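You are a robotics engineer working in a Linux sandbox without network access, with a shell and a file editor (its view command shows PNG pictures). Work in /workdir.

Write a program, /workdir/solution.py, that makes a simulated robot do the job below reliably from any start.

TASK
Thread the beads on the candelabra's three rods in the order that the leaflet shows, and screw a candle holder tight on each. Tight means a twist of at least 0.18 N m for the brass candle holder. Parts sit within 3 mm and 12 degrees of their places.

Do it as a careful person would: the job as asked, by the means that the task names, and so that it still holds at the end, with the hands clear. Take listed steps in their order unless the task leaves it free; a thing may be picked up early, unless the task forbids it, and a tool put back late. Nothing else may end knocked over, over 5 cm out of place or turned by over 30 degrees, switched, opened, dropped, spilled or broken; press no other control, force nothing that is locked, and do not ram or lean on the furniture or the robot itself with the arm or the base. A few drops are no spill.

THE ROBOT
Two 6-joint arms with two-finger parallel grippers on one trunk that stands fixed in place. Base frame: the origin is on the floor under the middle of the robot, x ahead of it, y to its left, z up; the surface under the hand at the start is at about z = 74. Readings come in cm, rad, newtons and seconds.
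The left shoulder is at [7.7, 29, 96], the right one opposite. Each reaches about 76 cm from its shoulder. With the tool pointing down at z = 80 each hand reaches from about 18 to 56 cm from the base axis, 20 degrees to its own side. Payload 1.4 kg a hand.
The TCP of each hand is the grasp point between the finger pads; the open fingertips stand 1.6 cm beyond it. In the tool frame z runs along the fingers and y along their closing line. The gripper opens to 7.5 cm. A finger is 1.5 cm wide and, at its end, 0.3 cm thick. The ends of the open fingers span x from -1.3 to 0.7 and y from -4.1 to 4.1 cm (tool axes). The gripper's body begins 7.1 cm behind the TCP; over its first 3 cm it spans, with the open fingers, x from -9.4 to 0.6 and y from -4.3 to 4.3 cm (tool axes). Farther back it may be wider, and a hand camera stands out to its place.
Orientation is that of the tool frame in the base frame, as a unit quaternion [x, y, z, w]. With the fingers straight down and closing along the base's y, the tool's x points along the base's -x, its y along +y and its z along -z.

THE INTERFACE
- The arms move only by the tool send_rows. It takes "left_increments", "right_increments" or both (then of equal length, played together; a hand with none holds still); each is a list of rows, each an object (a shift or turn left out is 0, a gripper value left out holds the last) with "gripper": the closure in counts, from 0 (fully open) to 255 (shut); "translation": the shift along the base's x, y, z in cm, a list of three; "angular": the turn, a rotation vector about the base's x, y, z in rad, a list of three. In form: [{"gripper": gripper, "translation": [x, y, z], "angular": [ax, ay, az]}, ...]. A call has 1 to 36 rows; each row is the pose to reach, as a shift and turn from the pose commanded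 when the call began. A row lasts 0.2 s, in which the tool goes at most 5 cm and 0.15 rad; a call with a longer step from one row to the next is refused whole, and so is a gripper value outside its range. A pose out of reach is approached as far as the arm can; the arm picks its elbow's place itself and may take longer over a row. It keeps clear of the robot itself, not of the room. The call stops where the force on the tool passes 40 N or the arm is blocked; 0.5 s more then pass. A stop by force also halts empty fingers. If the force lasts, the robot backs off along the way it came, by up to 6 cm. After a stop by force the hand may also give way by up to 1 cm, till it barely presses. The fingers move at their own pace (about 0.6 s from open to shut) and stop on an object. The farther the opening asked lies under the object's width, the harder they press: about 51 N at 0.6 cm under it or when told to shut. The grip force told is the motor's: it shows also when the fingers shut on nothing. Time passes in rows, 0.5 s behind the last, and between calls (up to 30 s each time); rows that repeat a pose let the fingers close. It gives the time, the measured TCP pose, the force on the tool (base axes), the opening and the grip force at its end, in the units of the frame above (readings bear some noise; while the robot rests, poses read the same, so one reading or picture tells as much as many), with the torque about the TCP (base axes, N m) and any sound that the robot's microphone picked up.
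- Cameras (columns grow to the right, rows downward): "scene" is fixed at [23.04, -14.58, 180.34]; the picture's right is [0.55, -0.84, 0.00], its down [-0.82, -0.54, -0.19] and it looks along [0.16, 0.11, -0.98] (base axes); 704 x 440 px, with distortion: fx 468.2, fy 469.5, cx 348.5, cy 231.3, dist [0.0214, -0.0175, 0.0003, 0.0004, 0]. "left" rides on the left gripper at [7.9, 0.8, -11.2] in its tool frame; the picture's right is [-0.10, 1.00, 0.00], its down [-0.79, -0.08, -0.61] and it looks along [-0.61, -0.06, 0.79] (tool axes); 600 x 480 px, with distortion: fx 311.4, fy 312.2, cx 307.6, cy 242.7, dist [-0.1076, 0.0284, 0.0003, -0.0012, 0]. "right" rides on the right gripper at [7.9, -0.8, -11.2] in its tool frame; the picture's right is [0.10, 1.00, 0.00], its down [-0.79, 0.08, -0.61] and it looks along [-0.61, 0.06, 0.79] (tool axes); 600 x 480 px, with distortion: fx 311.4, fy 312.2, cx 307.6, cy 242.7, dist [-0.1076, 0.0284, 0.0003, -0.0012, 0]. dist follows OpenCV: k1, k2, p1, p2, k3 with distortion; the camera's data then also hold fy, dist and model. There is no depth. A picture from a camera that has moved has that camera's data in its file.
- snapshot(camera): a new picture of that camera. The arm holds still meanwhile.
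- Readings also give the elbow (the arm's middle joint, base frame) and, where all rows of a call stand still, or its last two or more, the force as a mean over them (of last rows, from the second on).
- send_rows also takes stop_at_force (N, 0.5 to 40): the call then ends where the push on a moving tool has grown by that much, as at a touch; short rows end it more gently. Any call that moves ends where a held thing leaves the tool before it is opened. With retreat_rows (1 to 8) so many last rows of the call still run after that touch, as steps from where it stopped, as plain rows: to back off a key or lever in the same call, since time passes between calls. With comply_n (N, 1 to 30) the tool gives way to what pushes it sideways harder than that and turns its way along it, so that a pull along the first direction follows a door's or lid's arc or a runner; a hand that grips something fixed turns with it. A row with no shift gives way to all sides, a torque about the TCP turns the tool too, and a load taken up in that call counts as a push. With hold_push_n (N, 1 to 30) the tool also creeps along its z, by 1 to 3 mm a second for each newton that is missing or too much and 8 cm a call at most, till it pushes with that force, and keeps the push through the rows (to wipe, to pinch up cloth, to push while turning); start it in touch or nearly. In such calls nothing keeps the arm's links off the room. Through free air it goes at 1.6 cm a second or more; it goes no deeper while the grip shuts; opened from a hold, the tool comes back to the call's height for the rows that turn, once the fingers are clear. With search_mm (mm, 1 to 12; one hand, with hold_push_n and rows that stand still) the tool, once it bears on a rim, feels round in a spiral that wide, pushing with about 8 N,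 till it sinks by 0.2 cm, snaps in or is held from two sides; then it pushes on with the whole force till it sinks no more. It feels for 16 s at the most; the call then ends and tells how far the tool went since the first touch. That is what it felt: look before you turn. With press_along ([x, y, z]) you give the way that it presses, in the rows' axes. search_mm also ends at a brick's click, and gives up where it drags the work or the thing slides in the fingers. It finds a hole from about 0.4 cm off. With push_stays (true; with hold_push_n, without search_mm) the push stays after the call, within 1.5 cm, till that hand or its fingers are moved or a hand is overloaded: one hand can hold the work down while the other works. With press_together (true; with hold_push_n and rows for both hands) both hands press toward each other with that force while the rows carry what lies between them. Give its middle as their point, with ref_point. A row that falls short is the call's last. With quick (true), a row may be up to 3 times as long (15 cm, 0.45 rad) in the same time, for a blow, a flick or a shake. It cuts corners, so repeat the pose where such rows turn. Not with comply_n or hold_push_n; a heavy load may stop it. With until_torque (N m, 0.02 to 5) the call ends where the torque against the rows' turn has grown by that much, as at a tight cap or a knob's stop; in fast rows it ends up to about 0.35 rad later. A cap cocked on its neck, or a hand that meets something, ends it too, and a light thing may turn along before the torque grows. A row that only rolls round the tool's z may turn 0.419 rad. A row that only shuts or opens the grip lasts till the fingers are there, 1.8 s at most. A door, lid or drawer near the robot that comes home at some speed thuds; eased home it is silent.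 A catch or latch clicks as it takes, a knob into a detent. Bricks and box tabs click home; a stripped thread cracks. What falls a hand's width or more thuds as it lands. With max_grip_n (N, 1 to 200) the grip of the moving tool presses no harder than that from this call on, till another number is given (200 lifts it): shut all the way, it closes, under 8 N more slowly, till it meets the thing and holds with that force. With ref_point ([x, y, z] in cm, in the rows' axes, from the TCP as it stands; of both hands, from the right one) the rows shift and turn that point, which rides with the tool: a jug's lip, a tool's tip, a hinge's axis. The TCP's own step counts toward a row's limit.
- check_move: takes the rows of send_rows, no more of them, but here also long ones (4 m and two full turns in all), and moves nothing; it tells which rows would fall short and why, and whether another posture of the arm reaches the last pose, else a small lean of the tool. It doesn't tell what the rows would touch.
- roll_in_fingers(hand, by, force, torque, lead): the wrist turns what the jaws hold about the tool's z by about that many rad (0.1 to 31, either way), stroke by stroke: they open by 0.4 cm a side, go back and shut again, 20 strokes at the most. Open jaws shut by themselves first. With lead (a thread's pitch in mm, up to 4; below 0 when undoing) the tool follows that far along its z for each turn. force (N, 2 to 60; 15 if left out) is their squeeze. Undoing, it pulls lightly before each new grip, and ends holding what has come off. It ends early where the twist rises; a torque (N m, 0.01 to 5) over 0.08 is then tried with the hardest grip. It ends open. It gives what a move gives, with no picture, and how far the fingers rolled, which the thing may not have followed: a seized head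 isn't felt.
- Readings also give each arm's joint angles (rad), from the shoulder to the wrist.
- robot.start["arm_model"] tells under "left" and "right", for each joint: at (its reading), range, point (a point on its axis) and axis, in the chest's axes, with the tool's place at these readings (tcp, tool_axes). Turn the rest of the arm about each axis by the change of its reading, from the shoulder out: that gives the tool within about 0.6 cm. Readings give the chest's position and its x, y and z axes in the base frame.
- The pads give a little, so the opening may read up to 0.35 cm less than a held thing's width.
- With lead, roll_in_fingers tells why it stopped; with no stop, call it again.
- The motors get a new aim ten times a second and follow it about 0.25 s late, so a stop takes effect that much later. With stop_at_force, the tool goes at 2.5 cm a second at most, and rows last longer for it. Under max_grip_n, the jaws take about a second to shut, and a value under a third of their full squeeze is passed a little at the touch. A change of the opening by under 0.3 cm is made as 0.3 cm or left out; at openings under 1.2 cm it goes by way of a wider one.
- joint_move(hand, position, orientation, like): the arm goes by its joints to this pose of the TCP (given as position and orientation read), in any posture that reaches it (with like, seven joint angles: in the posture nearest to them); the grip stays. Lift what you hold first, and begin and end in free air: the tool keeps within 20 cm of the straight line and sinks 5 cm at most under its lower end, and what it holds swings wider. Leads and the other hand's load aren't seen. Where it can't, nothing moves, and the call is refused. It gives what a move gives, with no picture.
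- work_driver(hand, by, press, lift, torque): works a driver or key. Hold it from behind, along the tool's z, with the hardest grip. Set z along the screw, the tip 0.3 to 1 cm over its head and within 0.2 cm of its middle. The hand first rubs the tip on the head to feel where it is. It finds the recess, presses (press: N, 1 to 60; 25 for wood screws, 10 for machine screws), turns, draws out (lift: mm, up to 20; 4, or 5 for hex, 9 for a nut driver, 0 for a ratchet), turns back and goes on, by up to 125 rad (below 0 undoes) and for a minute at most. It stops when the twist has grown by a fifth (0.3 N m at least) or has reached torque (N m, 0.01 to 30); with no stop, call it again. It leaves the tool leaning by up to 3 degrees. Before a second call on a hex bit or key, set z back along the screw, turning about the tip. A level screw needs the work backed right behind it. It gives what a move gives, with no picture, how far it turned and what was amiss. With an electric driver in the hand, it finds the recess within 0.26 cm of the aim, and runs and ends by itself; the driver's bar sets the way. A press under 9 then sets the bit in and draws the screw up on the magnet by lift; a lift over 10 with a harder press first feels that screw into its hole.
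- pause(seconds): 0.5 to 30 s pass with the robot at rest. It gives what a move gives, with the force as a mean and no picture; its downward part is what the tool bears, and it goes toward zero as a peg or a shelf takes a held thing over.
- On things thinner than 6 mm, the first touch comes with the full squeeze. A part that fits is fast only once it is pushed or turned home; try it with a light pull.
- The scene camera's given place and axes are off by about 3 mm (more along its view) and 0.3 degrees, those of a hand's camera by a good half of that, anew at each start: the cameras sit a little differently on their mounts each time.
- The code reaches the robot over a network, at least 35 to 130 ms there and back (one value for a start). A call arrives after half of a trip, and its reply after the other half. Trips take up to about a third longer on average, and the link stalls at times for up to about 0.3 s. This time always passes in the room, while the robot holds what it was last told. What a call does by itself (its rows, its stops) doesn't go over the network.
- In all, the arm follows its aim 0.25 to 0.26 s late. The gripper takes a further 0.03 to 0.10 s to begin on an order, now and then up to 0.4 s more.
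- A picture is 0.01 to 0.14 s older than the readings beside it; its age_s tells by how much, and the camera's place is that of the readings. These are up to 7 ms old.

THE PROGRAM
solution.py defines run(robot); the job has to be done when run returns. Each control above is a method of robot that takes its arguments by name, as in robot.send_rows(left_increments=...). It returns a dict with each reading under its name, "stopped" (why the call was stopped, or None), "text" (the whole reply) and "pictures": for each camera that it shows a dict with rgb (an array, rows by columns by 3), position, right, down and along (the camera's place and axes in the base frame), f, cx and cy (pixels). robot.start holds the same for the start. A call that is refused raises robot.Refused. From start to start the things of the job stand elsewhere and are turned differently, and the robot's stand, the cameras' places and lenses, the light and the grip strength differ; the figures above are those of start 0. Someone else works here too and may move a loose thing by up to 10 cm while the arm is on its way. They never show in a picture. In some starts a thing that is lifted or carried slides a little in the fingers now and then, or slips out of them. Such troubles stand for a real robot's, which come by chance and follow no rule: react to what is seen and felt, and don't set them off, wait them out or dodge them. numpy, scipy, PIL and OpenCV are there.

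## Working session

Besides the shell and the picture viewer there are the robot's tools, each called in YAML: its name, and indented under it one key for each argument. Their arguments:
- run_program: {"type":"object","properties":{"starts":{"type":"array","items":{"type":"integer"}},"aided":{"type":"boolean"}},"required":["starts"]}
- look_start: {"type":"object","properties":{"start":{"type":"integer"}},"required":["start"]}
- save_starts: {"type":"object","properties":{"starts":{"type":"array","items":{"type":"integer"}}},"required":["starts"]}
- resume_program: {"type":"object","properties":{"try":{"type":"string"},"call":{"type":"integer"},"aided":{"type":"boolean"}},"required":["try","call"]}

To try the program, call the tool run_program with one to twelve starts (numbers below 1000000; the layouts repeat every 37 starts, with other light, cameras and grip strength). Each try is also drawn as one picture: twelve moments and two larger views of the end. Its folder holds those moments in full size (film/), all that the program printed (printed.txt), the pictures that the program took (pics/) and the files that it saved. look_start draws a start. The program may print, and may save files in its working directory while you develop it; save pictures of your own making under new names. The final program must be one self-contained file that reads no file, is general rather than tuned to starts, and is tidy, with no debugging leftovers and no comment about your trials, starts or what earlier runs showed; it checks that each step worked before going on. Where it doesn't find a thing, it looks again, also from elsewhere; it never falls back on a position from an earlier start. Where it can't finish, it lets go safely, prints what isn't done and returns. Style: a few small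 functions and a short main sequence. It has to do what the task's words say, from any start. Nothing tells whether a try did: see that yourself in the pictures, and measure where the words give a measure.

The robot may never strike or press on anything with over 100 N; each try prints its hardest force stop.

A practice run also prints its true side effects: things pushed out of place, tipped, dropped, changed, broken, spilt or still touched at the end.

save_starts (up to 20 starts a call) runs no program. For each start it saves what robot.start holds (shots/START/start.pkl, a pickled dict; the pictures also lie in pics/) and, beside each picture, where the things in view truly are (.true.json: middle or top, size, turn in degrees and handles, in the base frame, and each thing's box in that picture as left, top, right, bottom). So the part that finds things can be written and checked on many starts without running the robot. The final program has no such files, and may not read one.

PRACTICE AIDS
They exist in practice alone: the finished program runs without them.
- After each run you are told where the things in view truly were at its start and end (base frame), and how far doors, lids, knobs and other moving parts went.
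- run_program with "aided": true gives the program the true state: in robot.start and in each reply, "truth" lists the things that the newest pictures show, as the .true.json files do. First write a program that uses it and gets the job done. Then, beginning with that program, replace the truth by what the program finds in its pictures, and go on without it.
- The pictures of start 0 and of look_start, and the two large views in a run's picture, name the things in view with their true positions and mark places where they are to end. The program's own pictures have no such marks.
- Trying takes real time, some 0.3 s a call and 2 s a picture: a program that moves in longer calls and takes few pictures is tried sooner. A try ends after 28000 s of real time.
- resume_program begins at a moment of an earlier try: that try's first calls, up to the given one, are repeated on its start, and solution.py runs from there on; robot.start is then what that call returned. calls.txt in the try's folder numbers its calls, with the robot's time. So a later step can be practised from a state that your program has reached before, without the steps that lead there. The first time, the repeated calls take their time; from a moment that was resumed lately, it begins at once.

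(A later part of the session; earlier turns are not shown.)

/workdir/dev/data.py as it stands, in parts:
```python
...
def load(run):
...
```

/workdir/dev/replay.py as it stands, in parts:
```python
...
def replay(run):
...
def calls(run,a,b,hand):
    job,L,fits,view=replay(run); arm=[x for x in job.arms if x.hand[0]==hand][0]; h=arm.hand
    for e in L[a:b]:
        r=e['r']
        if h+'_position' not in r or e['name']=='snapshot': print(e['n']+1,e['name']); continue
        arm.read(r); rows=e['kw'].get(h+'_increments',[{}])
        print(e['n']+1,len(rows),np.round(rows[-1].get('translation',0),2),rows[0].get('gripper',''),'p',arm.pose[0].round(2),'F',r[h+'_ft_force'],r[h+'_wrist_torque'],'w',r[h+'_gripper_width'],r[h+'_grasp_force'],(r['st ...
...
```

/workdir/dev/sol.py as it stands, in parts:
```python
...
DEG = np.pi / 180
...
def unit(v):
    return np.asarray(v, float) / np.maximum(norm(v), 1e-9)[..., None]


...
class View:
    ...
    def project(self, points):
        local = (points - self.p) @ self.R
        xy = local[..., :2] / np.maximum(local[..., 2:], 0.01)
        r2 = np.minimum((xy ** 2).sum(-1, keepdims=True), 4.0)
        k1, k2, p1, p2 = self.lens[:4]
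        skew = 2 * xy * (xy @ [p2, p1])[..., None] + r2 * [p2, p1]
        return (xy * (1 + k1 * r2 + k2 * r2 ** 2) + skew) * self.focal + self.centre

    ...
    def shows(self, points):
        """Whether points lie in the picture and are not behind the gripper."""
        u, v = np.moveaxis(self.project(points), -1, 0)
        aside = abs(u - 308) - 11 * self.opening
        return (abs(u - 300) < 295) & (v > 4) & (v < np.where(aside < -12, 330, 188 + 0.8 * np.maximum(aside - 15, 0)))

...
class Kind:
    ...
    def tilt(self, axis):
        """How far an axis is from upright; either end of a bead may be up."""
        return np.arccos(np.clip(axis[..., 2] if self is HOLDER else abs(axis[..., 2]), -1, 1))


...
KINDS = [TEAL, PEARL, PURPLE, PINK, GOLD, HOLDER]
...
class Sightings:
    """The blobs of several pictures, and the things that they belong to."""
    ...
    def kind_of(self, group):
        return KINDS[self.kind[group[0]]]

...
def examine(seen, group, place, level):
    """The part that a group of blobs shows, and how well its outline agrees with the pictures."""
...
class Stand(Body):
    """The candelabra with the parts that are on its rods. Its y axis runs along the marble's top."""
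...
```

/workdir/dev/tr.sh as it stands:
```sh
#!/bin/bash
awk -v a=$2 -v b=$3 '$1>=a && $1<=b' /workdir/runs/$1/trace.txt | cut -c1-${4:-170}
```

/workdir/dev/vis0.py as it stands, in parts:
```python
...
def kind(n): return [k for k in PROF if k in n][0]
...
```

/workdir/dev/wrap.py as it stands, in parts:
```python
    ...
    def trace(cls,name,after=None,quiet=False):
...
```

```bash
cd /workdir; dev/tr.sh 022_start14 636 700 150 | grep -v "fit stand"; echo; dev/tr.sh 022_start14 765 830 150 | grep -v "fit stand"
```

```text
 643    stock [0, 0, 0, 0, 1, 3] stand [50.22 18.56 76.96] 12.9 gold@[67.63 -7.99 74.81]/22 cand@[30.97  6.58 76.03]/52
 643   advance gold 1
 643    pick r gold@[67.63 -7.99 74.81]/22 h7/l42 0
 645     fit gold 0.47 [0.29 0.52] [67.05 -7.96 74.72] moved [-0.58  0.03 -0.09] turn 3.3
 647     fit gold 0.44 [0.44 0.44] [67.01 -7.84 74.65] moved [-0.04  0.12 -0.08] turn 3.1
 651     fit gold 0.00 [0.37 0.37] [67.01 -7.84 74.65] moved [0. 0. 0.] turn 0.0
 655     grip 1.75
 657     fit gold* 0.53 [0.36 0.58] [ 0.07 -0.    1.23] moved [-0.47 -0.    0.38] turn 4.3
 657    put_down r .
 659     fit gold* 0.85  [0.1  0.01 1.36] moved [0.03 0.01 0.13] turn 7.9
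 665     feel_down -0.06 of -0.10, off [0.17 0.23] F [-1.1, -0.8, 1.9]
 667     inspect gold@[40.24  7.63 75.59]/7
 676     stock [0, 0, 0, 0, 0, 3] stand [50.22 18.56 76.96] 12.9 cand@[30.97  6.58 76.03]/52
 676   advance gold 1
 676    !! TROUBLE found no gold spacer that can be taken
 676   recover gold 1
 678     fit gold 0.63 [0.63 0.63] [50.25 18.47 90.72] moved [ 0.18 -0.2   0.18] turn 0.5
 678    is_on True
 678  done t=767 real=1410 stand [50.17 18.69 77.06] 13.1
 678   advance cand 0
 678    pick l cand@[40.91 16.68 77.1 ]/0 h-29/l27 1.00
 680     fit cand 0.97  [41.04 16.76 76.95] moved [ 0.13  0.09 -0.15] turn 0.2
 682     fit cand 0.89  [41.01 16.64 76.9 ] moved [-0.03 -0.12 -0.05] turn 0.5
 686     fit cand 0.86  [41.05 16.59 76.94] moved [ 0.05 -0.06  0.04] turn 0.4
 688     grip 2.49
 690     fit cand* 0.84  [ 0.4  -0.03  1.94] moved [-0.03 -0.03  0.14] turn 0.4
 690    start_holder l 0 h37/l29 1.57
 692     fit cand* 0.82  [ 0.38 -0.03  1.97] moved [-0.02 -0.03  0.04] turn 0.4
 694     fit cand* 0.75 [0.75 0.75] [ 0.49 -0.02  1.85] moved [ 0.11 -0.02 -0.12] turn 1.3
 697     fit cand* 0.81  [ 0.5  -0.02  1.84] moved [ 0.01 -0.02 -0.01] turn 0.8
 700     feel_down 0.49 of 0.45, off [0.05 0.01] F [-0.5, -0.5, 0.8]

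 767  done t=870 real=1741 stand [50.01 18.48 77.1 ] 13.3
 767   advance cand 1
 767    inspect cand@[30.97  6.58 76.03]/52
 775    stock [0, 0, 0, 0, 1, 1] stand [50.01 18.48 77.1 ] 13.3 cand@[30.99  6.66 75.98]/59
 775   done t=891 real=1770 stand [50.01 18.48 77.1 ] 13.3
 775   advance cand 1
 775    pick l cand@[30.99  6.66 75.98]/59 h-157/l-12 1.00
 777     fit cand 0.95  [30.91  6.52 75.8 ] moved [-0.08 -0.14 -0.19] turn 3.5
 779     fit cand 0.95  [30.95  6.6  75.71] moved [ 0.04  0.08 -0.08] turn 1.4
 781     fit cand 0.93  [30.93  6.63 75.67] moved [-0.02  0.03 -0.05] turn 0.7
 782     grip 2.50
 784     fit cand* 0.86  [ 0.79 -0.03  1.59] moved [ 0.04 -0.03  0.  ] turn 0.6
 784    put_down l .
 785     !! TROUBLE the left arm stopped: stopped in row 9 (left hand): the held thing left the tool; the commanded pose is now the measured one
 785   recover cand 1
 788     fit cand 0.00 [0.12 0.18] [50.04 18.6  93.2 ] moved [0. 0. 0.] turn 0.0
 790     fit cand 0.00 [0.2 0.2] [50.   18.51 93.14] moved [0. 0. 0.] turn 0.0
 792     fit cand 0.00 [0.29 0.38] [50.05 18.42 93.15] moved [0. 0. 0.] turn 0.0
 792    is_on False
 792    survey
```

```bash
cd /workdir; cat dev/show.py; python3 dev/show.py 022_start14 669 671 674 676 678 784
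```

```text
"""show.py run n1 n2 ... : pictures of those calls with the fitted outlines"""
import sys,pickle,glob,os,cv2,numpy as np
def files(run):
    L=pickle.load(open(f'/workdir/runs/{run}/log.pkl','rb')); out={}
    F={c:sorted(glob.glob(f'/workdir/runs/{run}/pics/*_{c}.png'),key=lambda f:int(os.path.basename(f).split('_')[0])) for c in('left','right')}
    for c in F:
        es=[e for e in L if c in e['r']['pictures']]
        if len(F[c])<len(es): es=es[1:]
        for e,f in zip(es,F[c]): out[e['n']]=f
    return L,out
def draw(run,n,cache={},crop=None,scale=1):
    if run not in cache: cache[run]=files(run)[1],pickle.load(open(f'/workdir/runs/{run}/fits.pkl','rb'))
    F,fits=cache[run]; n=max(k for k in F if k<n); im=cv2.imread(F[n]); x0,y0,w,h=crop or (0,0,600,400)
    im=cv2.resize(im[y0:y0+h,x0:x0+w],None,fx=scale,fy=scale,interpolation=cv2.INTER_CUBIC); t='%s %d'%(run.split('_')[1],n+1)
    for f in fits:
        if f['n']==n:
            t+=' %s %.2f'%(f['name'],f['r'])
            for u,g in zip(f['u'],f['good']): cv2.circle(im,tuple((((u-(x0,y0)+.5)*scale-.5)*16).round().astype(int).tolist()),6,(0,255,0) if g else (0,0,255),-1,cv2.LINE_AA,4)
    cv2.putText(im,t,(3,14),0,.5,(255,255,0),1); return im
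if __name__=='__main__':
    ims=[]; crop=None; scale=1; cols=2
    for a in sys.argv[1:]:
        if a=='z': crop,scale,cols=(225,130,160,130),2.5,4
        elif 'start' in a: run=a
        else: ims.append(draw(run,int(a),crop=crop,scale=scale))
    while len(ims)%cols: ims.append(ims[0]*0)
    cv2.imwrite('/workdir/pics/a.png',np.vstack([np.hstack(ims[i:i+cols]) for i in range(0,len(ims),cols)]))
```

View /workdir/pics/a.png

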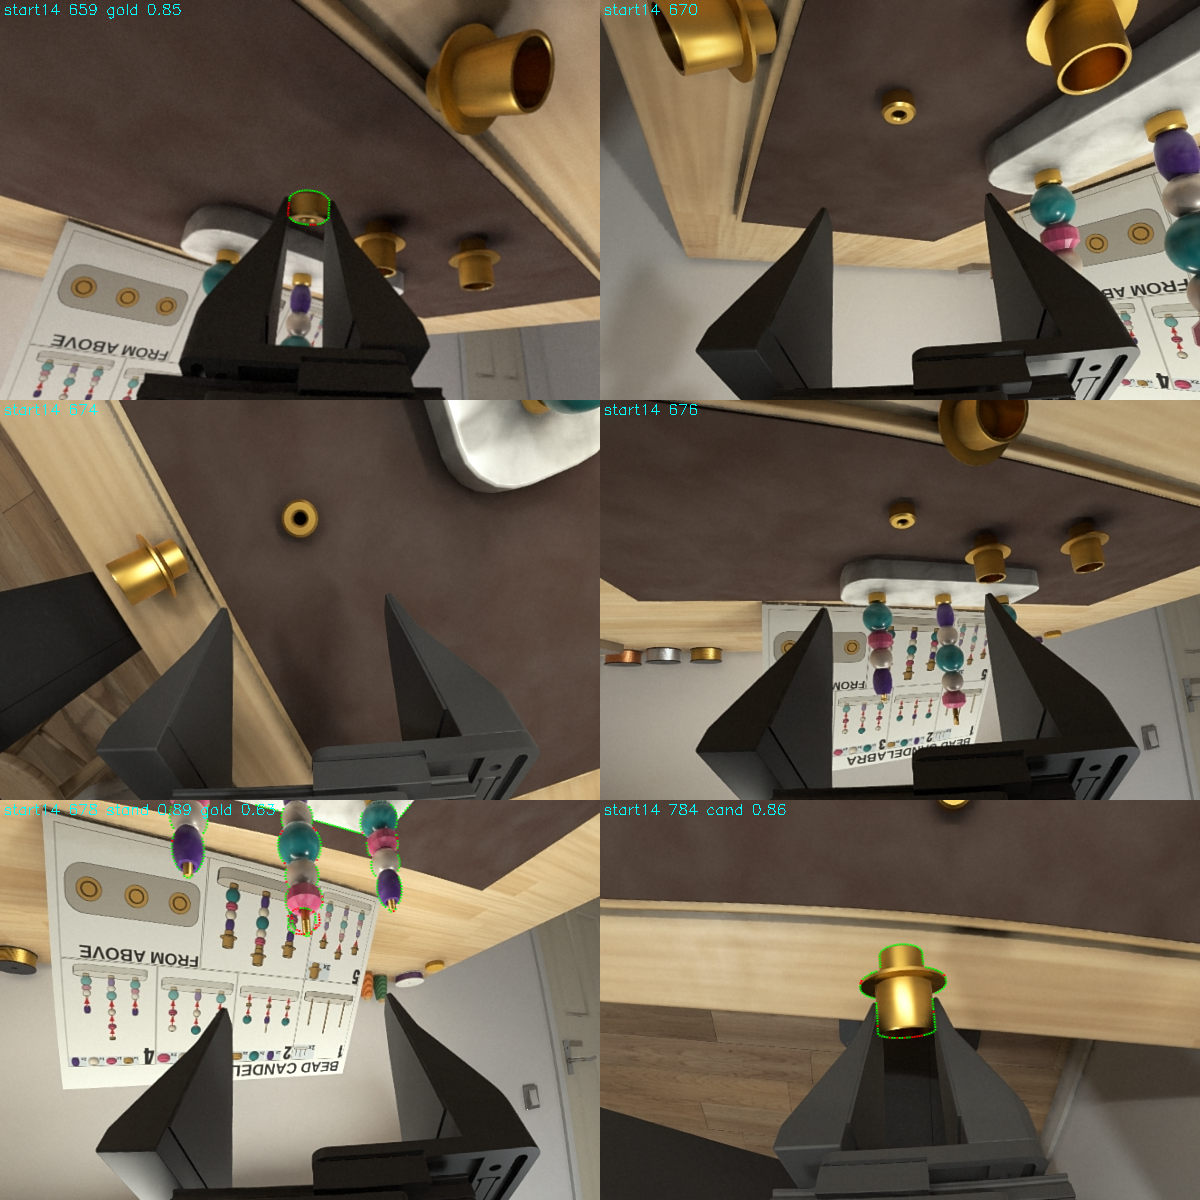

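```bash
cd /workdir/dev; cat > dbg.py <<'E'
"""dbg.py RUN a b [kind]: the groups that loose_parts sees in these calls' pictures"""
from replay import *
def groups(run,a,b,name=None,cache={}):
    if run not in cache: cache.clear(); cache[run]=replay(run)
    job,L,fits,view=cache[run]; V=[view(e['n']) for e in L[a:b] if e['name']=='snapshot']; seen=Sightings(V)
    for i in range(len(seen.view)):
        if name and KINDS[seen.kind[i]].name[:4]==name and len(V)<6: print('   blob',V[seen.view[i]].n+1,V[seen.view[i]].project(V[seen.view[i]].p+V[seen.view[i]].R@seen.line[i]))
    for g,place in seen.groups(0.02,2):
        k=seen.kind_of(g)
        if name and k.name[:4]!=name: continue
        level=job.board.level(place); part,ag=examine(seen,g,place,level)
        print(k.name[:4],len(g),sum(v.shows(place) for v in V),place,'dz %.2f'%(place[2]-level-k.top),part.p,'tilt %d'%(k.tilt(part.axis)/DEG),'agree %.2f'%ag)
    return job,V,seen
if __name__=='__main__': groups(sys.argv[1],int(sys.argv[2]),int(sys.argv[3]),*sys.argv[4:])
E
python3 dbg.py 022_start14 667 676 gold; cd ..; for s in 15 19 22 25 33 3; do echo == $s; grep -E "TROUBLE|inspect|stock|survey|put_down|pick . cand" runs/022_start$s/trace.txt | cut -c1-130 | head -28; done
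```

```text
   blob 670 [447.3  177.58]
   blob 670 [564.08 124.31]
   blob 670 [298.14 106.94]
   blob 672 [536.65 236.32]
   blob 672 [305.82 114.03]
   blob 672 [483.25  71.34]
   blob 674 [299.46 118.3 ]
   blob 676 [342.23 198.43]
   blob 676 [276.97 197.15]
   blob 676 [301.84 115.6 ]
== 15
   1  survey
  68  stock [3, 4, 3, 3, 4, 3] stand [52.5 10.  77.1] 13.5 cand@[28.7  15.88 75.98]/59
 648    pick l cand@[46.18 24.51 77.1 ]/0 h-14/l32 1.00
 692    pick r cand@[39.79 16.33 77.1 ]/0 h59/l52 1.00
 740    !! TROUBLE the fingers did not get round a candle holder
 760    inspect cand@[28.7  15.88 75.98]/59
 768    stock [0, 0, 0, 0, 0, 1] stand [52.36  9.66 77.1 ] 14.3 cand@[28.69 15.91 76.03]/52
 768    pick l cand@[28.69 15.91 76.03]/52 h7/l7 1.00
 782    put_down l .
 790     inspect cand@[47.68 31.05 77.1 ]/14
 798     stock [0, 0, 0, 0, 0, 0] stand [52.36  9.66 77.1 ] 14.3
 798    !! TROUBLE found no candle holder that can be taken
 804    survey
 854    stock [0, 0, 0, 0, 0, 1] stand [52.5  9.5 77.1] 14.0
 854    pick l cand@[47.59 31.68 77.1 ]/0 h7/l37 1.00
== 19
   1  survey
  68  stock [3, 4, 3, 3, 4, 3] stand [ 53.5 -11.5  77.1] -12.8 cand@[35.02  5.35 75.98]/59 gold@[42.67  4.14 75.91]/22
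 653    inspect gold@[42.67  4.14 75.91]/22
 661    stock [0, 0, 0, 0, 1, 3] stand [ 53.58 -11.64  77.21] -13.5 cand@[35.02  5.35 75.98]/59
 697    pick r cand@[46.24 -2.23 77.1 ]/0 h37/l47 1.00
 719     !! TROUBLE the candelabra is not where it was seen
 720    survey
 770    stock [0, 0, 0, 0, 0, 2] stand [ 53.5 -11.5  77.1] -11.4 cand@[35.04  5.35 76.03]/52
 807    pick r cand@[40.93 -8.73 77.1 ]/0 h29/l27 1.00
 853    inspect cand@[35.04  5.35 76.03]/52
 862    stock [0, 0, 0, 0, 0, 1] stand [ 53.32 -11.47  77.23] -12.3 cand@[34.97  5.45 75.98]/59
 862    pick l cand@[34.97  5.45 75.98]/59 h-22/l32 1.00
 874    put_down l .
 881     inspect cand@[42.37  2.55 77.27]/0
 889     stock [0, 0, 0, 0, 0, 1] stand [ 53.32 -11.47  77.23] -12.3 cand@[42.31  2.59 77.26]/157
 889    pick l cand@[42.31  2.59 77.26]/157 h22/l-2 -1.50
 898    put_down l .
 910     inspect cand@[40.68 -8.03 77.04]/107
 919     stock [0, 0, 0, 0, 0, 1] stand [ 53.32 -11.47  77.23] -12.3 cand@[41.02 -7.89 77.08]/59
 919    pick l cand@[41.02 -7.89 77.08]/59 h-67/l52 1.00
 931    put_down l .
 938     inspect cand@[44.23 15.82 77.14]/0
 946     stock [0, 0, 0, 0, 0, 0] stand [ 53.32 -11.47  77.23] -12.3
 946    !! TROUBLE found no candle holder that can be taken
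 953    survey
1003    stock [0, 0, 0, 0, 0, 1] stand [ 53.  -11.5  77.1] -11.7
1003    pick r cand@[44.14 15.71 77.1 ]/0 h52/l42 1.00
== 22
   1  survey
  68  stock [3, 4, 3, 3, 4, 3] stand [49.5 20.5 77.1] 14.2 cand@[27.1  17.42 75.89]/112
 634    put_down r .
 643     inspect gold@[39.88 12.71 75.74]/1
 652     stock [0, 0, 0, 0, 1, 3] stand [49.76 20.5  77.03] 13.7 cand@[27.1  17.42 75.89]/112
 687    pick l cand@[38.82 19.47 77.1 ]/0 h-22/l22 1.00
 734    pick l cand@[35.31 25.11 77.1 ]/0 h-52/l27 1.00
 783    inspect cand@[27.1  17.42 75.89]/112
 791    stock [0, 0, 0, 0, 0, 1] stand [49.75 20.42 77.02] 13.4 cand@[27.06 17.5  75.89]/112
 791    pick l cand@[27.06 17.5  75.89]/112 h22/l7 -1.50
 803    put_down l .
 811     inspect cand@[43.49 47.58 77.22]/67
 819     stock [0, 0, 0, 0, 0, 0] stand [49.75 20.42 77.02] 13.4
 819    !! TROUBLE found no candle holder that can be taken
 825    survey
 875    stock [0, 0, 0, 0, 0, 1] stand [49.5 20.5 77.1] 14.0 cand@[43.13 48.01 77.08]/59
 875    inspect cand@[43.13 48.01 77.08]/59
 883    stock [0, 0, 0, 0, 0, 0] stand [49.5 20.5 77.1] 14.0
 883    !! TROUBLE found no candle holder that can be taken
 889    survey
 939    stock [0, 0, 0, 0, 0, 1] stand [49.5 20.5 77.1] 14.1 cand@[43.01 47.98 77.13]/52
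 939    inspect cand@[43.01 47.98 77.13]/52
 947    stock [0, 0, 0, 0, 0, 1] stand [49.5 20.5 77.1] 14.1 cand@[43.2  47.99 77.13]/52
 947    pick l cand@[43.2  47.99 77.13]/52 h-75/l-27 1.00
 957    put_down l .
 964     inspect cand@[40.82  5.19 77.2 ]/0
 972     stock [0, 0, 0, 0, 0, 0] stand [49.5 20.5 77.1] 14.1
 972    !! TROUBLE found no candle holder that can be taken
== 25
   1  survey
  68  stock [3, 4, 3, 3, 4, 3] stand [45.5  8.5 77.1] 10.5 gold@[25.86  3.79 74.95]/90
 639    inspect gold@[25.86  3.79 74.95]/90
 648    stock [0, 0, 0, 0, 1, 3] stand [45.46  8.45 77.06] 10.5 gold@[25.93  3.82 74.95]/90
 658    put_down r .
 671     inspect gold@[35.   10.46 76.24]/34
 680     stock [0, 0, 0, 0, 0, 3] stand [45.46  8.45 77.06] 10.5
 680    !! TROUBLE found no gold spacer that can be taken
 686    survey
 736    stock [0, 0, 0, 0, 1, 3] stand [45.5  8.5 77.1] 9.5
 772    pick l cand@[36.39  1.49 77.1 ]/0 h-45/l22 1.00
 815    pick l cand@[30.66 -9.02 77.1 ]/0 h-59/l32 1.00
 854     !! TROUBLE the candelabra is not where it was seen
 854    survey
 904    stock [0, 0, 0, 0, 0, 2] stand [45.5  8.5 77.1] 9.3 cand@[31.19  7.2  76.99]/112
 904    pick r cand@[29.93 18.81 77.1 ]/0 h75/l52 1.00
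 956    inspect cand@[31.19  7.2  76.99]/112
 964    stock [0, 0, 0, 0, 0, 1] stand [45.43  8.24 77.15] 10.2 cand@[31.2   7.18 77.13]/119
 964    pick r cand@[31.2   7.18 77.13]/119 h172/l-22 1.00
 978    put_down r .
 986     inspect cand@[36.47  2.52 77.31]/33
 995     stock [0, 0, 0, 0, 0, 1] stand [45.43  8.24 77.15] 10.2 cand@[37.02  2.86 77.13]/52
 995    pick l cand@[37.02  2.86 77.13]/52 h29/l7 -1.50
1005    put_down l .
1014     inspect cand@[ 40.34 -10.14  79.92]/2
1023     stock [0, 0, 0, 0, 0, 0] stand [45.43  8.24 77.15] 10.2
1023    !! TROUBLE found no candle holder that can be taken
1028     !! TROUBLE the candelabra is not where it was seen
== 33
   1  survey
  68  stock [3, 4, 3, 3, 4, 3] stand [41.5  7.5 77.1] 14.2 cand@[18.87 12.38 76.03]/52
 540    inspect pear@[19.32 24.39 76.17]/0
 549    stock [0, 1, 0, 1, 1, 3] stand [41.73  7.23 76.97] 14.5 cand@[18.87 12.38 76.03]/52
 577    inspect pink@[20.94 37.68 76.  ]/0
 585    stock [0, 0, 0, 1, 1, 3] stand [41.72  7.3  77.09] 14.5 cand@[18.87 12.38 76.03]/52
 651    pick l cand@[31.13  5.11 77.1 ]/0 h-45/l22 1.00
 702    pick r cand@[27.05 11.64 77.1 ]/0 h67/l32 1.00
 747    inspect cand@[18.87 12.38 76.03]/52
 756    stock [0, 0, 0, 0, 0, 1] stand [41.74  7.11 77.11] 14.1 cand@[18.79 12.5  75.98]/59
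 756    pick l cand@[18.79 12.5  75.98]/59 h7/l-12 1.00
 763    put_down l .
 770     inspect cand@[32.59  5.15 76.94]/38
 778     stock [0, 0, 0, 0, 0, 1] stand [41.74  7.11 77.11] 14.1 cand@[33.3   5.5  77.24]/45
 778    pick l cand@[33.3   5.5  77.24]/45 h-150/l7 1.00
 791    put_down l .
 798     inspect cand@[36.17 22.8  77.23]/14
 806     stock [0, 0, 0, 0, 0, 0] stand [41.74  7.11 77.11] 14.1
 806    !! TROUBLE found no candle holder that can be taken
 812    survey
 862    stock [0, 0, 0, 0, 0, 1] stand [41.5  7.5 77.1] 13.7 cand@[36.16 23.28 77.34]/22
 862    inspect cand@[36.16 23.28 77.34]/22
 870    stock [0, 0, 0, 0, 0, 0] stand [41.5  7.5 77.1] 13.7
 870    !! TROUBLE found no candle holder that can be taken
 876    survey
 926    stock [0, 0, 0, 0, 0, 1] stand [41.5  7.5 77.1] 13.9
 926    pick l cand@[36.37 23.35 77.1 ]/0 h14/l22 1.00
== 3
   1  survey
  68  stock [3, 4, 3, 3, 4, 3] stand [52.5 -3.5 77.1] 6.0 pink@[ 65.66 -28.86  75.33]/67
 220     !! TROUBLE a teal bead is not where it was seen
 220    inspect teal@[ 54.94 -25.91  76.6 ]/0
 228    stock [2, 4, 3, 3, 1, 3] stand [52.24 -3.71 76.94] 5.4 teal@[ 48.94 -30.94  76.7 ]/29 pink@[ 65.66 -28.86  75.33]/67
 382     !! TROUBLE the candelabra is not where it was seen
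 382    survey
 432    stock [1, 4, 2, 1, 1, 3] stand [53.5 -3.  77.1] 11.0 teal@[ 48.88 -31.06  76.7 ]/22 pink@[ 65.59 -28.94  75.33]/67
 540    inspect teal@[ 48.88 -31.06  76.7 ]/22
 548    stock [1, 1, 2, 1, 1, 3] stand [53.71 -2.93 76.99] 12.0 teal@[ 48.94 -31.01  76.7 ]/29 pink@[ 65.59 -28.94  75.33]/67
 557    put_down r .
 566     inspect teal@[38.47 -2.4  76.67]/0
 574     stock [1, 1, 2, 1, 1, 3] stand [53.71 -2.93 76.99] 12.0 pink@[ 65.59 -28.94  75.33]/67
 724    inspect pink@[ 65.59 -28.94  75.33]/67
 733    stock [0, 0, 0, 1, 1, 3] stand [53.71 -3.3  76.94] 11.6 pink@[ 65.87 -28.83  75.29]/59
 747    put_down r .
 755     inspect pink@[ 50.04 -34.31  76.21]/40
 763     stock [0, 0, 0, 1, 1, 3] stand [53.71 -3.3  76.94] 11.6
 851    pick l cand@[ 37.04 -11.57  77.1 ]/0 h-52/l42 1.00
 893    !! TROUBLE the candle holder is not seen on its rod
 899    survey
 949    stock [0, 0, 0, 0, 0, 2] stand [53.5 -3.  77.1] 11.6
 949    pick l cand@[42.24  3.65 77.1 ]/0 h-37/l32 1.00
1003    pick r cand@[37.2  13.04 77.1 ]/0 h59/l42 1.00
1006     !! TROUBLE a candle holder is not where it was seen
1006    inspect cand@[37.2  13.04 77.1 ]/0
1015    stock [0, 0, 0, 0, 0, 0] stand [53.79 -3.12 77.15] 11.8
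1022    survey
```

```bash
cd /workdir; dev/tr.sh 022_start25 815 856 130; echo; dev/tr.sh 022_start3 851 900 130; echo; dev/tr.sh 022_start19 697 720 130;  echo; dev/tr.sh 022_start15 728 742 130
```

```text
 815  done t=922 real=1891 stand [45.24  8.41 77.23] 9.9
 815   advance cand 2
 815    pick l cand@[30.66 -9.02 77.1 ]/0 h-59/l32 1.00
 817     fit cand 0.90  [30.56 -9.13 76.96] moved [-0.09 -0.11 -0.14] turn 0.2
 819     fit cand 0.86  [30.64 -9.17 77.01] moved [ 0.08 -0.04  0.05] turn 0.4
 822     fit cand 0.82  [30.6  -9.12 77.  ] moved [-0.04  0.05 -0.01] turn 0.2
 826     grip 2.52
 828     fit cand* 0.61 [0.61 0.61] [ 0.25 -0.02  1.98] moved [-0.18 -0.02  0.32] turn 0.6
 828    start_holder l 2 h7/l33 1.57
 830     fit cand* 0.77 [0.77 0.76] [ 0.31 -0.02  1.91] moved [ 0.07 -0.02 -0.07] turn 1.2
 830     fit stand 0.76 [0.76 0.76] [45.4   8.65 77.08] moved [ 0.16  0.25 -0.02] turn 0.9
 832     fit cand* 0.79 [0.79 0.79] [ 0.28 -0.02  1.95] moved [-0.03 -0.02  0.04] turn 0.8
 832     fit stand 0.74 [0.74 0.74] [45.4   8.66 77.07] moved [-0.    0.   -0.01] turn 0.1
 834     fit cand* 0.76 [0.76 0.77] [ 0.28 -0.02  1.96] moved [ 0.   -0.02  0.01] turn 0.6
 834     fit stand 0.73 [0.73 0.72] [45.39  8.52 77.1 ] moved [-0.01 -0.14  0.03] turn 0.3
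 847     feel_down 0.27 of 0.45, off [ 0.04 -0.02] F [2.2, -3.4, 5.0]
 848     fit cand* 0.77 [0.77 0.76] [ 0.29 -0.02  1.96] moved [ 0.   -0.02  0.01] turn 0.6
 848     fit stand 0.74 [0.74 0.74] [45.41  8.63 76.98] moved [ 0.02  0.11 -0.13] turn 0.0
 851      HEARD thud
 854     fit stand 0.00 [0.31 0.34] [45.41  8.63 76.98] moved [0. 0. 0.] turn 0.0
 854     !! TROUBLE the candelabra is not where it was seen
 854   recover cand 2
 854    survey

 851     fit stand 0.87  [53.79 -3.33 76.78] moved [-0.03 -0.18 -0.03] turn 0.0
 851     fit gold 0.94  [53.79 -3.31 90.27] moved [-0.07 -0.02  0.01] turn 1.6
 851    is_on True
 851  done t=947 real=1802 stand [53.79 -3.33 76.78] 11.6
 851   advance cand 0
 851    pick l cand@[ 37.04 -11.57  77.1 ]/0 h-52/l42 1.00
 853     fit cand 0.86  [ 36.98 -11.54  77.08] moved [-0.06  0.02 -0.02] turn 0.2
 855     fit cand 0.70 [0.7  0.72] [ 37.17 -11.47  77.05] moved [ 0.2   0.07 -0.03] turn 0.4
 859     fit cand 0.70 [0.7  0.71] [ 37.04 -11.66  77.02] moved [-0.13 -0.18 -0.03] turn 1.1
 861     grip 2.50
 863     fit cand* 0.80 [0.8 0.8] [ 0.67 -0.03  1.56] moved [ 0.09 -0.03 -0.11] turn 0.9
 863    start_holder l 0 h14/l44 1.57
 865     fit cand* 0.81  [ 0.72 -0.02  1.56] moved [ 0.06 -0.02  0.  ] turn 0.9
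 865     fit stand 0.73 [0.73 0.74] [53.94 -3.01 76.92] moved [ 0.15  0.32 -0.18] turn 0.1
 867     fit cand* 0.81  [ 0.69 -0.02  1.63] moved [-0.03 -0.02  0.07] turn 0.7
 867     fit stand 0.67 [0.67 0.67] [53.89 -3.03 76.88] moved [-0.05 -0.02 -0.04] turn 0.2
 869     fit cand* 0.91  [ 0.66 -0.03  1.68] moved [-0.03 -0.03  0.05] turn 0.6
 869     fit stand 0.65 [0.65 0.65] [53.79 -3.26 76.91] moved [-0.1  -0.23  0.02] turn 0.1
 882     feel_down 0.23 of 0.45, off [ 0.06 -0.04] F [-2.7, -0.2, 3.0]
 883     fit cand* 0.89  [ 0.67 -0.03  1.67] moved [ 0.02 -0.03 -0.02] turn 0.3
 883     fit stand 0.67 [0.67 0.68] [53.89 -3.06 76.74] moved [ 0.1   0.2  -0.17] turn 0.2
 889     fit stand 0.65 [0.65 0.67] [53.59 -3.11 76.97] moved [-0.3  -0.04  0.23] turn 0.2
 889     fit cand 0.00 [0.22 0.17] [52.01  4.57 89.89] moved [0. 0. 0.] turn 0.0
 891     fit stand 0.75 [0.75 0.75] [53.64 -3.27 76.99] moved [ 0.05 -0.16  0.03] turn 0.0
 891     fit cand 0.00 [0.27 0.3 ] [52.08  4.41 89.92] moved [0. 0. 0.] turn 0.0
 893     fit stand 0.68 [0.68 0.68] [53.8  -3.3  76.79] moved [ 0.16 -0.04 -0.21] turn 0.1
 893     fit cand 0.00 [0.31 0.27] [52.22  4.36 89.72] moved [0. 0. 0.] turn 0.0
 893    is_on False
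 893    !! TROUBLE the candle holder is not seen on its rod
 893   recover cand 0
 895     fit stand 0.67 [0.67 0.67] [53.89 -3.17 76.78] moved [ 0.09  0.13 -0.  ] turn 0.1
 895     fit cand 0.00 [0.25 0.23] [52.31  4.51 89.71] moved [0. 0. 0.] turn 0.0
 897     fit stand 0.70 [0.7 0.7] [53.9  -3.13 76.8 ] moved [0.01 0.04 0.01] turn 0.1
 897     fit cand 0.00 [0.24 0.24] [52.34  4.54 89.73] moved [0. 0. 0.] turn 0.0
 899     fit stand 0.74 [0.74 0.75] [53.83 -3.19 76.86] moved [-0.07 -0.06  0.06] turn 0.2
 899     fit cand 0.00 [0.33 0.33] [52.23  4.5  89.78] moved [0. 0. 0.] turn 0.0
 899    is_on False
 899    survey

 697     fit stand 0.84  [ 53.55 -11.36  77.04] moved [-0.01  0.13 -0.03] turn 0.1
 697     fit gold 0.91  [ 53.38 -11.4   90.49] moved [-0.03  0.06 -0.03] turn 1.0
 697    is_on True
 697  done t=688 real=1376 stand [ 53.55 -11.36  77.04] -12.5
 697   advance cand 0
 697    pick r cand@[46.24 -2.23 77.1 ]/0 h37/l47 1.00
 699     fit cand 0.87  [46.29 -1.96 77.11] moved [0.04 0.27 0.01] turn 0.4
 701     fit cand 0.90  [46.21 -2.01 77.09] moved [-0.08 -0.05 -0.02] turn 1.0
 704     fit cand 0.67 [0.67 0.67] [46.37 -2.05 77.07] moved [ 0.16 -0.04 -0.02] turn 0.3
 708     grip 2.50
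 710     fit cand* 0.82  [0.76 0.03 1.58] moved [0.05 0.03 0.06] turn 1.0
 710    start_holder r 0 h75/l47 1.57
 712     fit cand* 0.91  [0.77 0.02 1.54] moved [ 0.01  0.02 -0.04] turn 0.5
 712     fit stand 0.86  [ 53.65 -11.53  77.01] moved [ 0.09 -0.18 -0.09] turn 0.7
 714     fit cand* 0.93  [0.72 0.03 1.65] moved [-0.05  0.03  0.11] turn 0.4
 714     fit stand 0.74 [0.74 0.75] [ 53.61 -11.56  76.93] moved [-0.04 -0.03 -0.08] turn 0.1
 719     fit cand* 0.90  [0.75 0.03 1.62] moved [ 0.02  0.03 -0.03] turn 0.4
 719     fit stand 0.00 [0.37 0.44] [ 53.61 -11.56  76.93] moved [0. 0. 0.] turn 0.0
 719     !! TROUBLE the candelabra is not where it was seen
 719   recover cand 0
 720    survey

 728     fit stand 0.78 [0.78 0.78] [52.44  9.57 77.04] moved [ 0.11 -0.03 -0.03] turn 0.1
 728     fit cand 0.85  [54.59  2.02 89.93] moved [ 0.21  0.01 -0.05] turn 1.4
 728    is_on True
 728   done t=731 real=1574 stand [52.44  9.57 77.04] 14.2
 728   tighten 2
 731    fit cand 0.82  [54.43  2.26 89.98] moved [0.05 0.26 0.  ] turn 0.4
 733    fit cand 0.89  [54.47  2.37 90.01] moved [0.04 0.11 0.02] turn 0.4
 737    fit cand 0.93  [54.47  2.21 90.07] moved [-0.   -0.16  0.06] turn 0.3
 740    !! TROUBLE the fingers did not get round a candle holder
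 740   recover cand 2
```

```bash
cd /workdir; grep -h "of 0.45" runs/02[02]_*/trace.txt | awk '{print $3}' | sort -n | tr '\n' ' '; echo; grep -h "of 1.00" runs/02[02]_*/trace.txt | awk '{print $3}' | sort -n | head -40 | tr '\n' ' '; grep -h "of 1.00" runs/02[02]_*/trace.txt | wc -l; python3 dev/show.py z 022_start3 867 869 883 883 022_start25 832 834 848 848 022_start19 712 714 719 719
```

```text
0.15 0.23 0.23 0.27 0.35 0.38 0.39 0.41 0.42 0.44 0.45 0.45 0.46 0.46 0.46 0.47 0.47 0.47 0.47 0.47 0.47 0.48 0.48 0.48 0.48 0.49 0.49 0.50 0.51 0.51 0.51 0.51 0.52 0.52 0.55 0.63 0.66 
-0.10 0.17 0.24 0.26 0.36 0.37 0.38 0.42 0.42 0.64 0.68 0.77 1.00 1.00 1.00 1.00 1.00 1.01 1.01 1.01 1.01 1.01 1.01 1.01 1.01 1.02 1.02 1.02 1.02 1.02 1.02 1.02 1.02 1.02 1.02 1.02 1.03 1.03 1.03 1.03 275
```

View /workdir/pics/a.png

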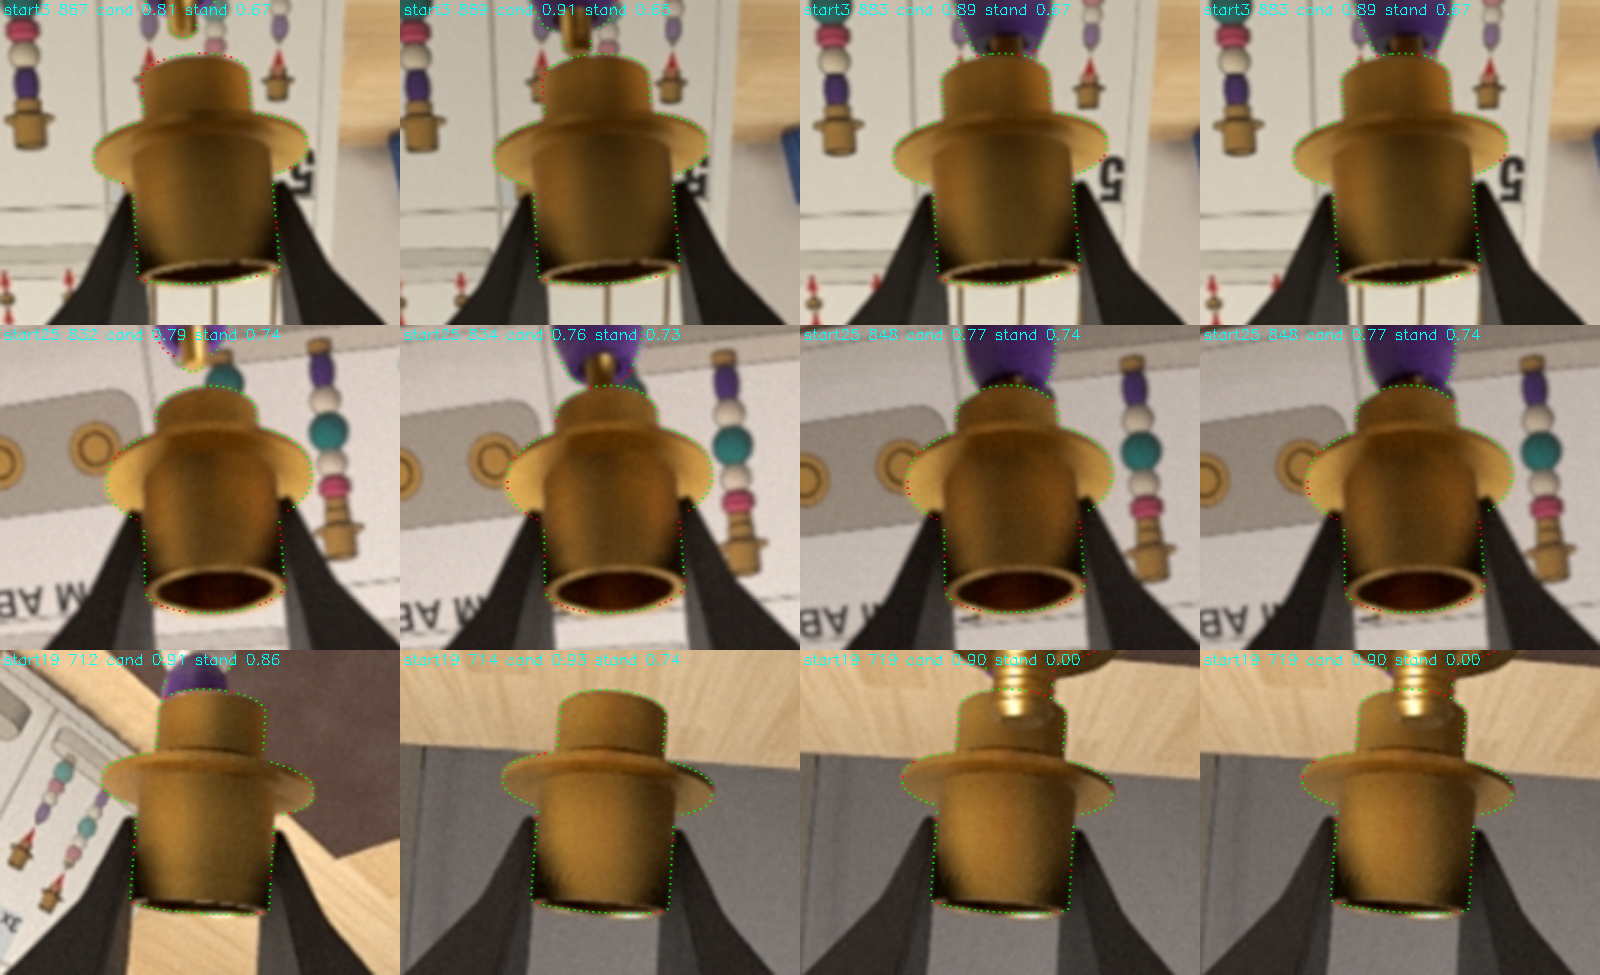

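```bash
cd /workdir/dev; cat > t14.py <<'E'
from data import *
import re
np.set_printoptions(precision=2,suppress=True,linewidth=200)
rows=[]
for d in sorted(glob.glob('/workdir/runs/%s_*'%sys.argv[1])):
    run=os.path.basename(d); fits=pickle.load(open(d+'/fits.pkl','rb')); KN={k.name[:4]:k for k in KINDS}
    for line in open(d+'/trace.txt'):
        w=line.split()
        if w[1] in('start_holder','thread'): rod=int(w[3]); hl=w[4]
        if w[1]=='feel_down' and w[4]!='-0.10,':
            n=int(w[0]); F=[f for f in fits if f['n']==n]
            if len(F)<2: rows.append(('-',float(w[2]),run,n,hl)); continue
            h,s=F[:2]; p,R=h['pose']; k=KN[h['name']]; ax=R@h['R'][:,2]; ax*=np.sign(ax[2])
            e=p+R@h['p']+k.bottom*ax-(s['p']+s['R']@Stand.TIPS[rod]); los=-unit(R[:,0]*[1,1,0])
            rows.append((h['name'],round(-e[2],2),float(w[2]),run,n,hl,np.array([e@los,e@R[:,1]]),'tilt %.1f'%(np.arccos(ax[2])/DEG),' '.join(w[-3:])))
for r in sorted([r for r in rows if r[0]=='cand'],key=lambda r:r[1]): print(*r[1:])
print([r[1:] for r in rows if r[0]=='-'])
for k in ('gold','teal','pink','pear','purp'):
    E=np.array([r[6] for r in rows if r[0]==k]); print(k,E.mean(0),E.std(0),min(r[1] for r in rows if r[0]==k))
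E
python3 t14.py 022
```

```text
0.02 0.23 022_start3 882 h14/l44 [-0.03 -0.29] tilt 2.7 [-2.7, -0.2, 3.0]
0.15 0.27 022_start25 847 h7/l33 [ 0.08 -0.12] tilt 2.4 [2.2, -3.4, 5.0]
0.24 0.39 022_start36 832 h67/l43 [ 0.14 -0.02] tilt 3.6 [9.4, 1.1, 5.3]
0.31 0.35 022_start25 1110 h14/l33 [ 0.04 -0.04] tilt 2.3 [-0.1, -2.4, 8.0]
0.31 0.42 022_start27 781 h14/l23 [-0.01  0.03] tilt 0.9 [-1.0, 0.2, 7.3]
0.35 0.41 022_start27 838 h82/l34 [0.08 0.02] tilt 0.5 [0.3, -0.2, 5.7]
0.35 0.45 022_start36 772 h22/l43 [ 0.22 -0.06] tilt 1.2 [4.7, -3.1, 2.9]
0.36 0.48 022_start14 746 h22/l34 [ 0.13 -0.  ] tilt 0.2 [-4.9, 3.4, -1.3]
0.37 0.47 022_start22 762 h22/l28 [0.24 0.01] tilt 2.0 [-7.9, 3.4, -0.7]
0.38 0.44 022_start15 721 h82/l53 [0.13 0.05] tilt 1.6 [-3.5, -0.7, 0.7]
0.41 0.47 022_start3 978 h0/l34 [ 0.26 -0.04] tilt 1.9 [2.0, -1.7, 2.3]
0.41 0.47 022_start33 680 h22/l23 [ 0.22 -0.11] tilt 1.8 [-2.5, 2.1, 5.6]
0.43 0.52 022_start15 882 h22/l40 [0.15 0.03] tilt 3.7 [-7.5, 6.1, -2.4]
0.43 0.46 022_start27 883 h7/l34 [ 0.09 -0.07] tilt 3.2 [0.7, -0.9, 0.1]
0.45 0.51 022_start25 931 h82/l52 [ 0.36 -0.05] tilt 0.4 [-7.2, -3.0, 0.3]
0.46 0.47 022_start22 712 h45/l23 [ 0.24 -0.07] tilt 0.8 [2.1, 0.5, 2.1]
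0.46 0.48 022_start23 788 h14/l23 [0.28 0.02] tilt 1.6 [-0.4, 0.5, -0.3]
0.47 0.5 022_start19 782 h52/l46 [ 0.29 -0.01] tilt 0.6 [-2.6, -1.1, -0.2]
0.47 0.49 022_start23 837 h82/l27 [0.09 0.03] tilt 1.0 [-3.7, -0.9, -0.2]
0.48 0.45 022_start15 672 h29/l35 [ 0.25 -0.03] tilt 1.4 [1.3, -0.3, 2.7]
0.48 0.48 022_start36 881 h75/l52 [ 0.1  -0.03] tilt 0.6 [-6.7, -1.7, -1.7]
0.49 0.46 022_start25 796 h22/l23 [ 0.24 -0.03] tilt 2.0 [-1.3, 1.5, -1.4]
0.49 0.47 022_start33 945 h14/l24 [ 0.15 -0.01] tilt 1.9 [2.4, -2.1, -1.2]
0.5 0.55 022_start23 887 h7/l28 [0.2  0.07] tilt 2.3 [4.0, -5.5, 2.8]
0.51 0.49 022_start14 700 h37/l29 [ 0.15 -0.03] tilt 1.5 [-0.5, -0.5, 0.8]
0.52 0.51 022_start33 726 h82/l33 [0.34 0.06] tilt 1.4 [8.1, 3.8, 0.3]
0.55 0.51 022_start22 1058 h29/l34 [ 0.19 -0.01] tilt 1.6 [1.1, -0.8, -0.6]
0.56 0.66 022_start19 833 h59/l28 [0.24 0.01] tilt 1.9 [-10.4, -1.3, -2.3]
0.56 0.63 022_start19 1029 h67/l41 [ 0.05 -0.1 ] tilt 1.1 [0.9, 0.2, 0.8]
0.59 0.52 022_start14 867 h29/l34 [0.19 0.  ] tilt 1.5 [1.3, -1.0, 2.7]
[(0.36, '022_start19', 168, 'h-37/l53'), (0.42, '022_start25', 199, 'h-7/l17'), (0.38, '022_start25', 408, 'h-29/l22'), (0.64, '022_start3', 833, 'h-37/l47'), (0.17, '022_start36', 600, 'h22/l32'), (0.24, '022_start36', 616, 'h22/l32')]
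gold [0.09 0.02] [0.08 0.05] 0.97
teal [0.13 0.02] [0.07 0.04] 0.94
pink [0.06 0.  ] [0.06 0.05] 0.62
pear [0.09 0.01] [0.07 0.05] 0.96
purp [ 0.05 -0.01] [0.05 0.04] 0.9
```

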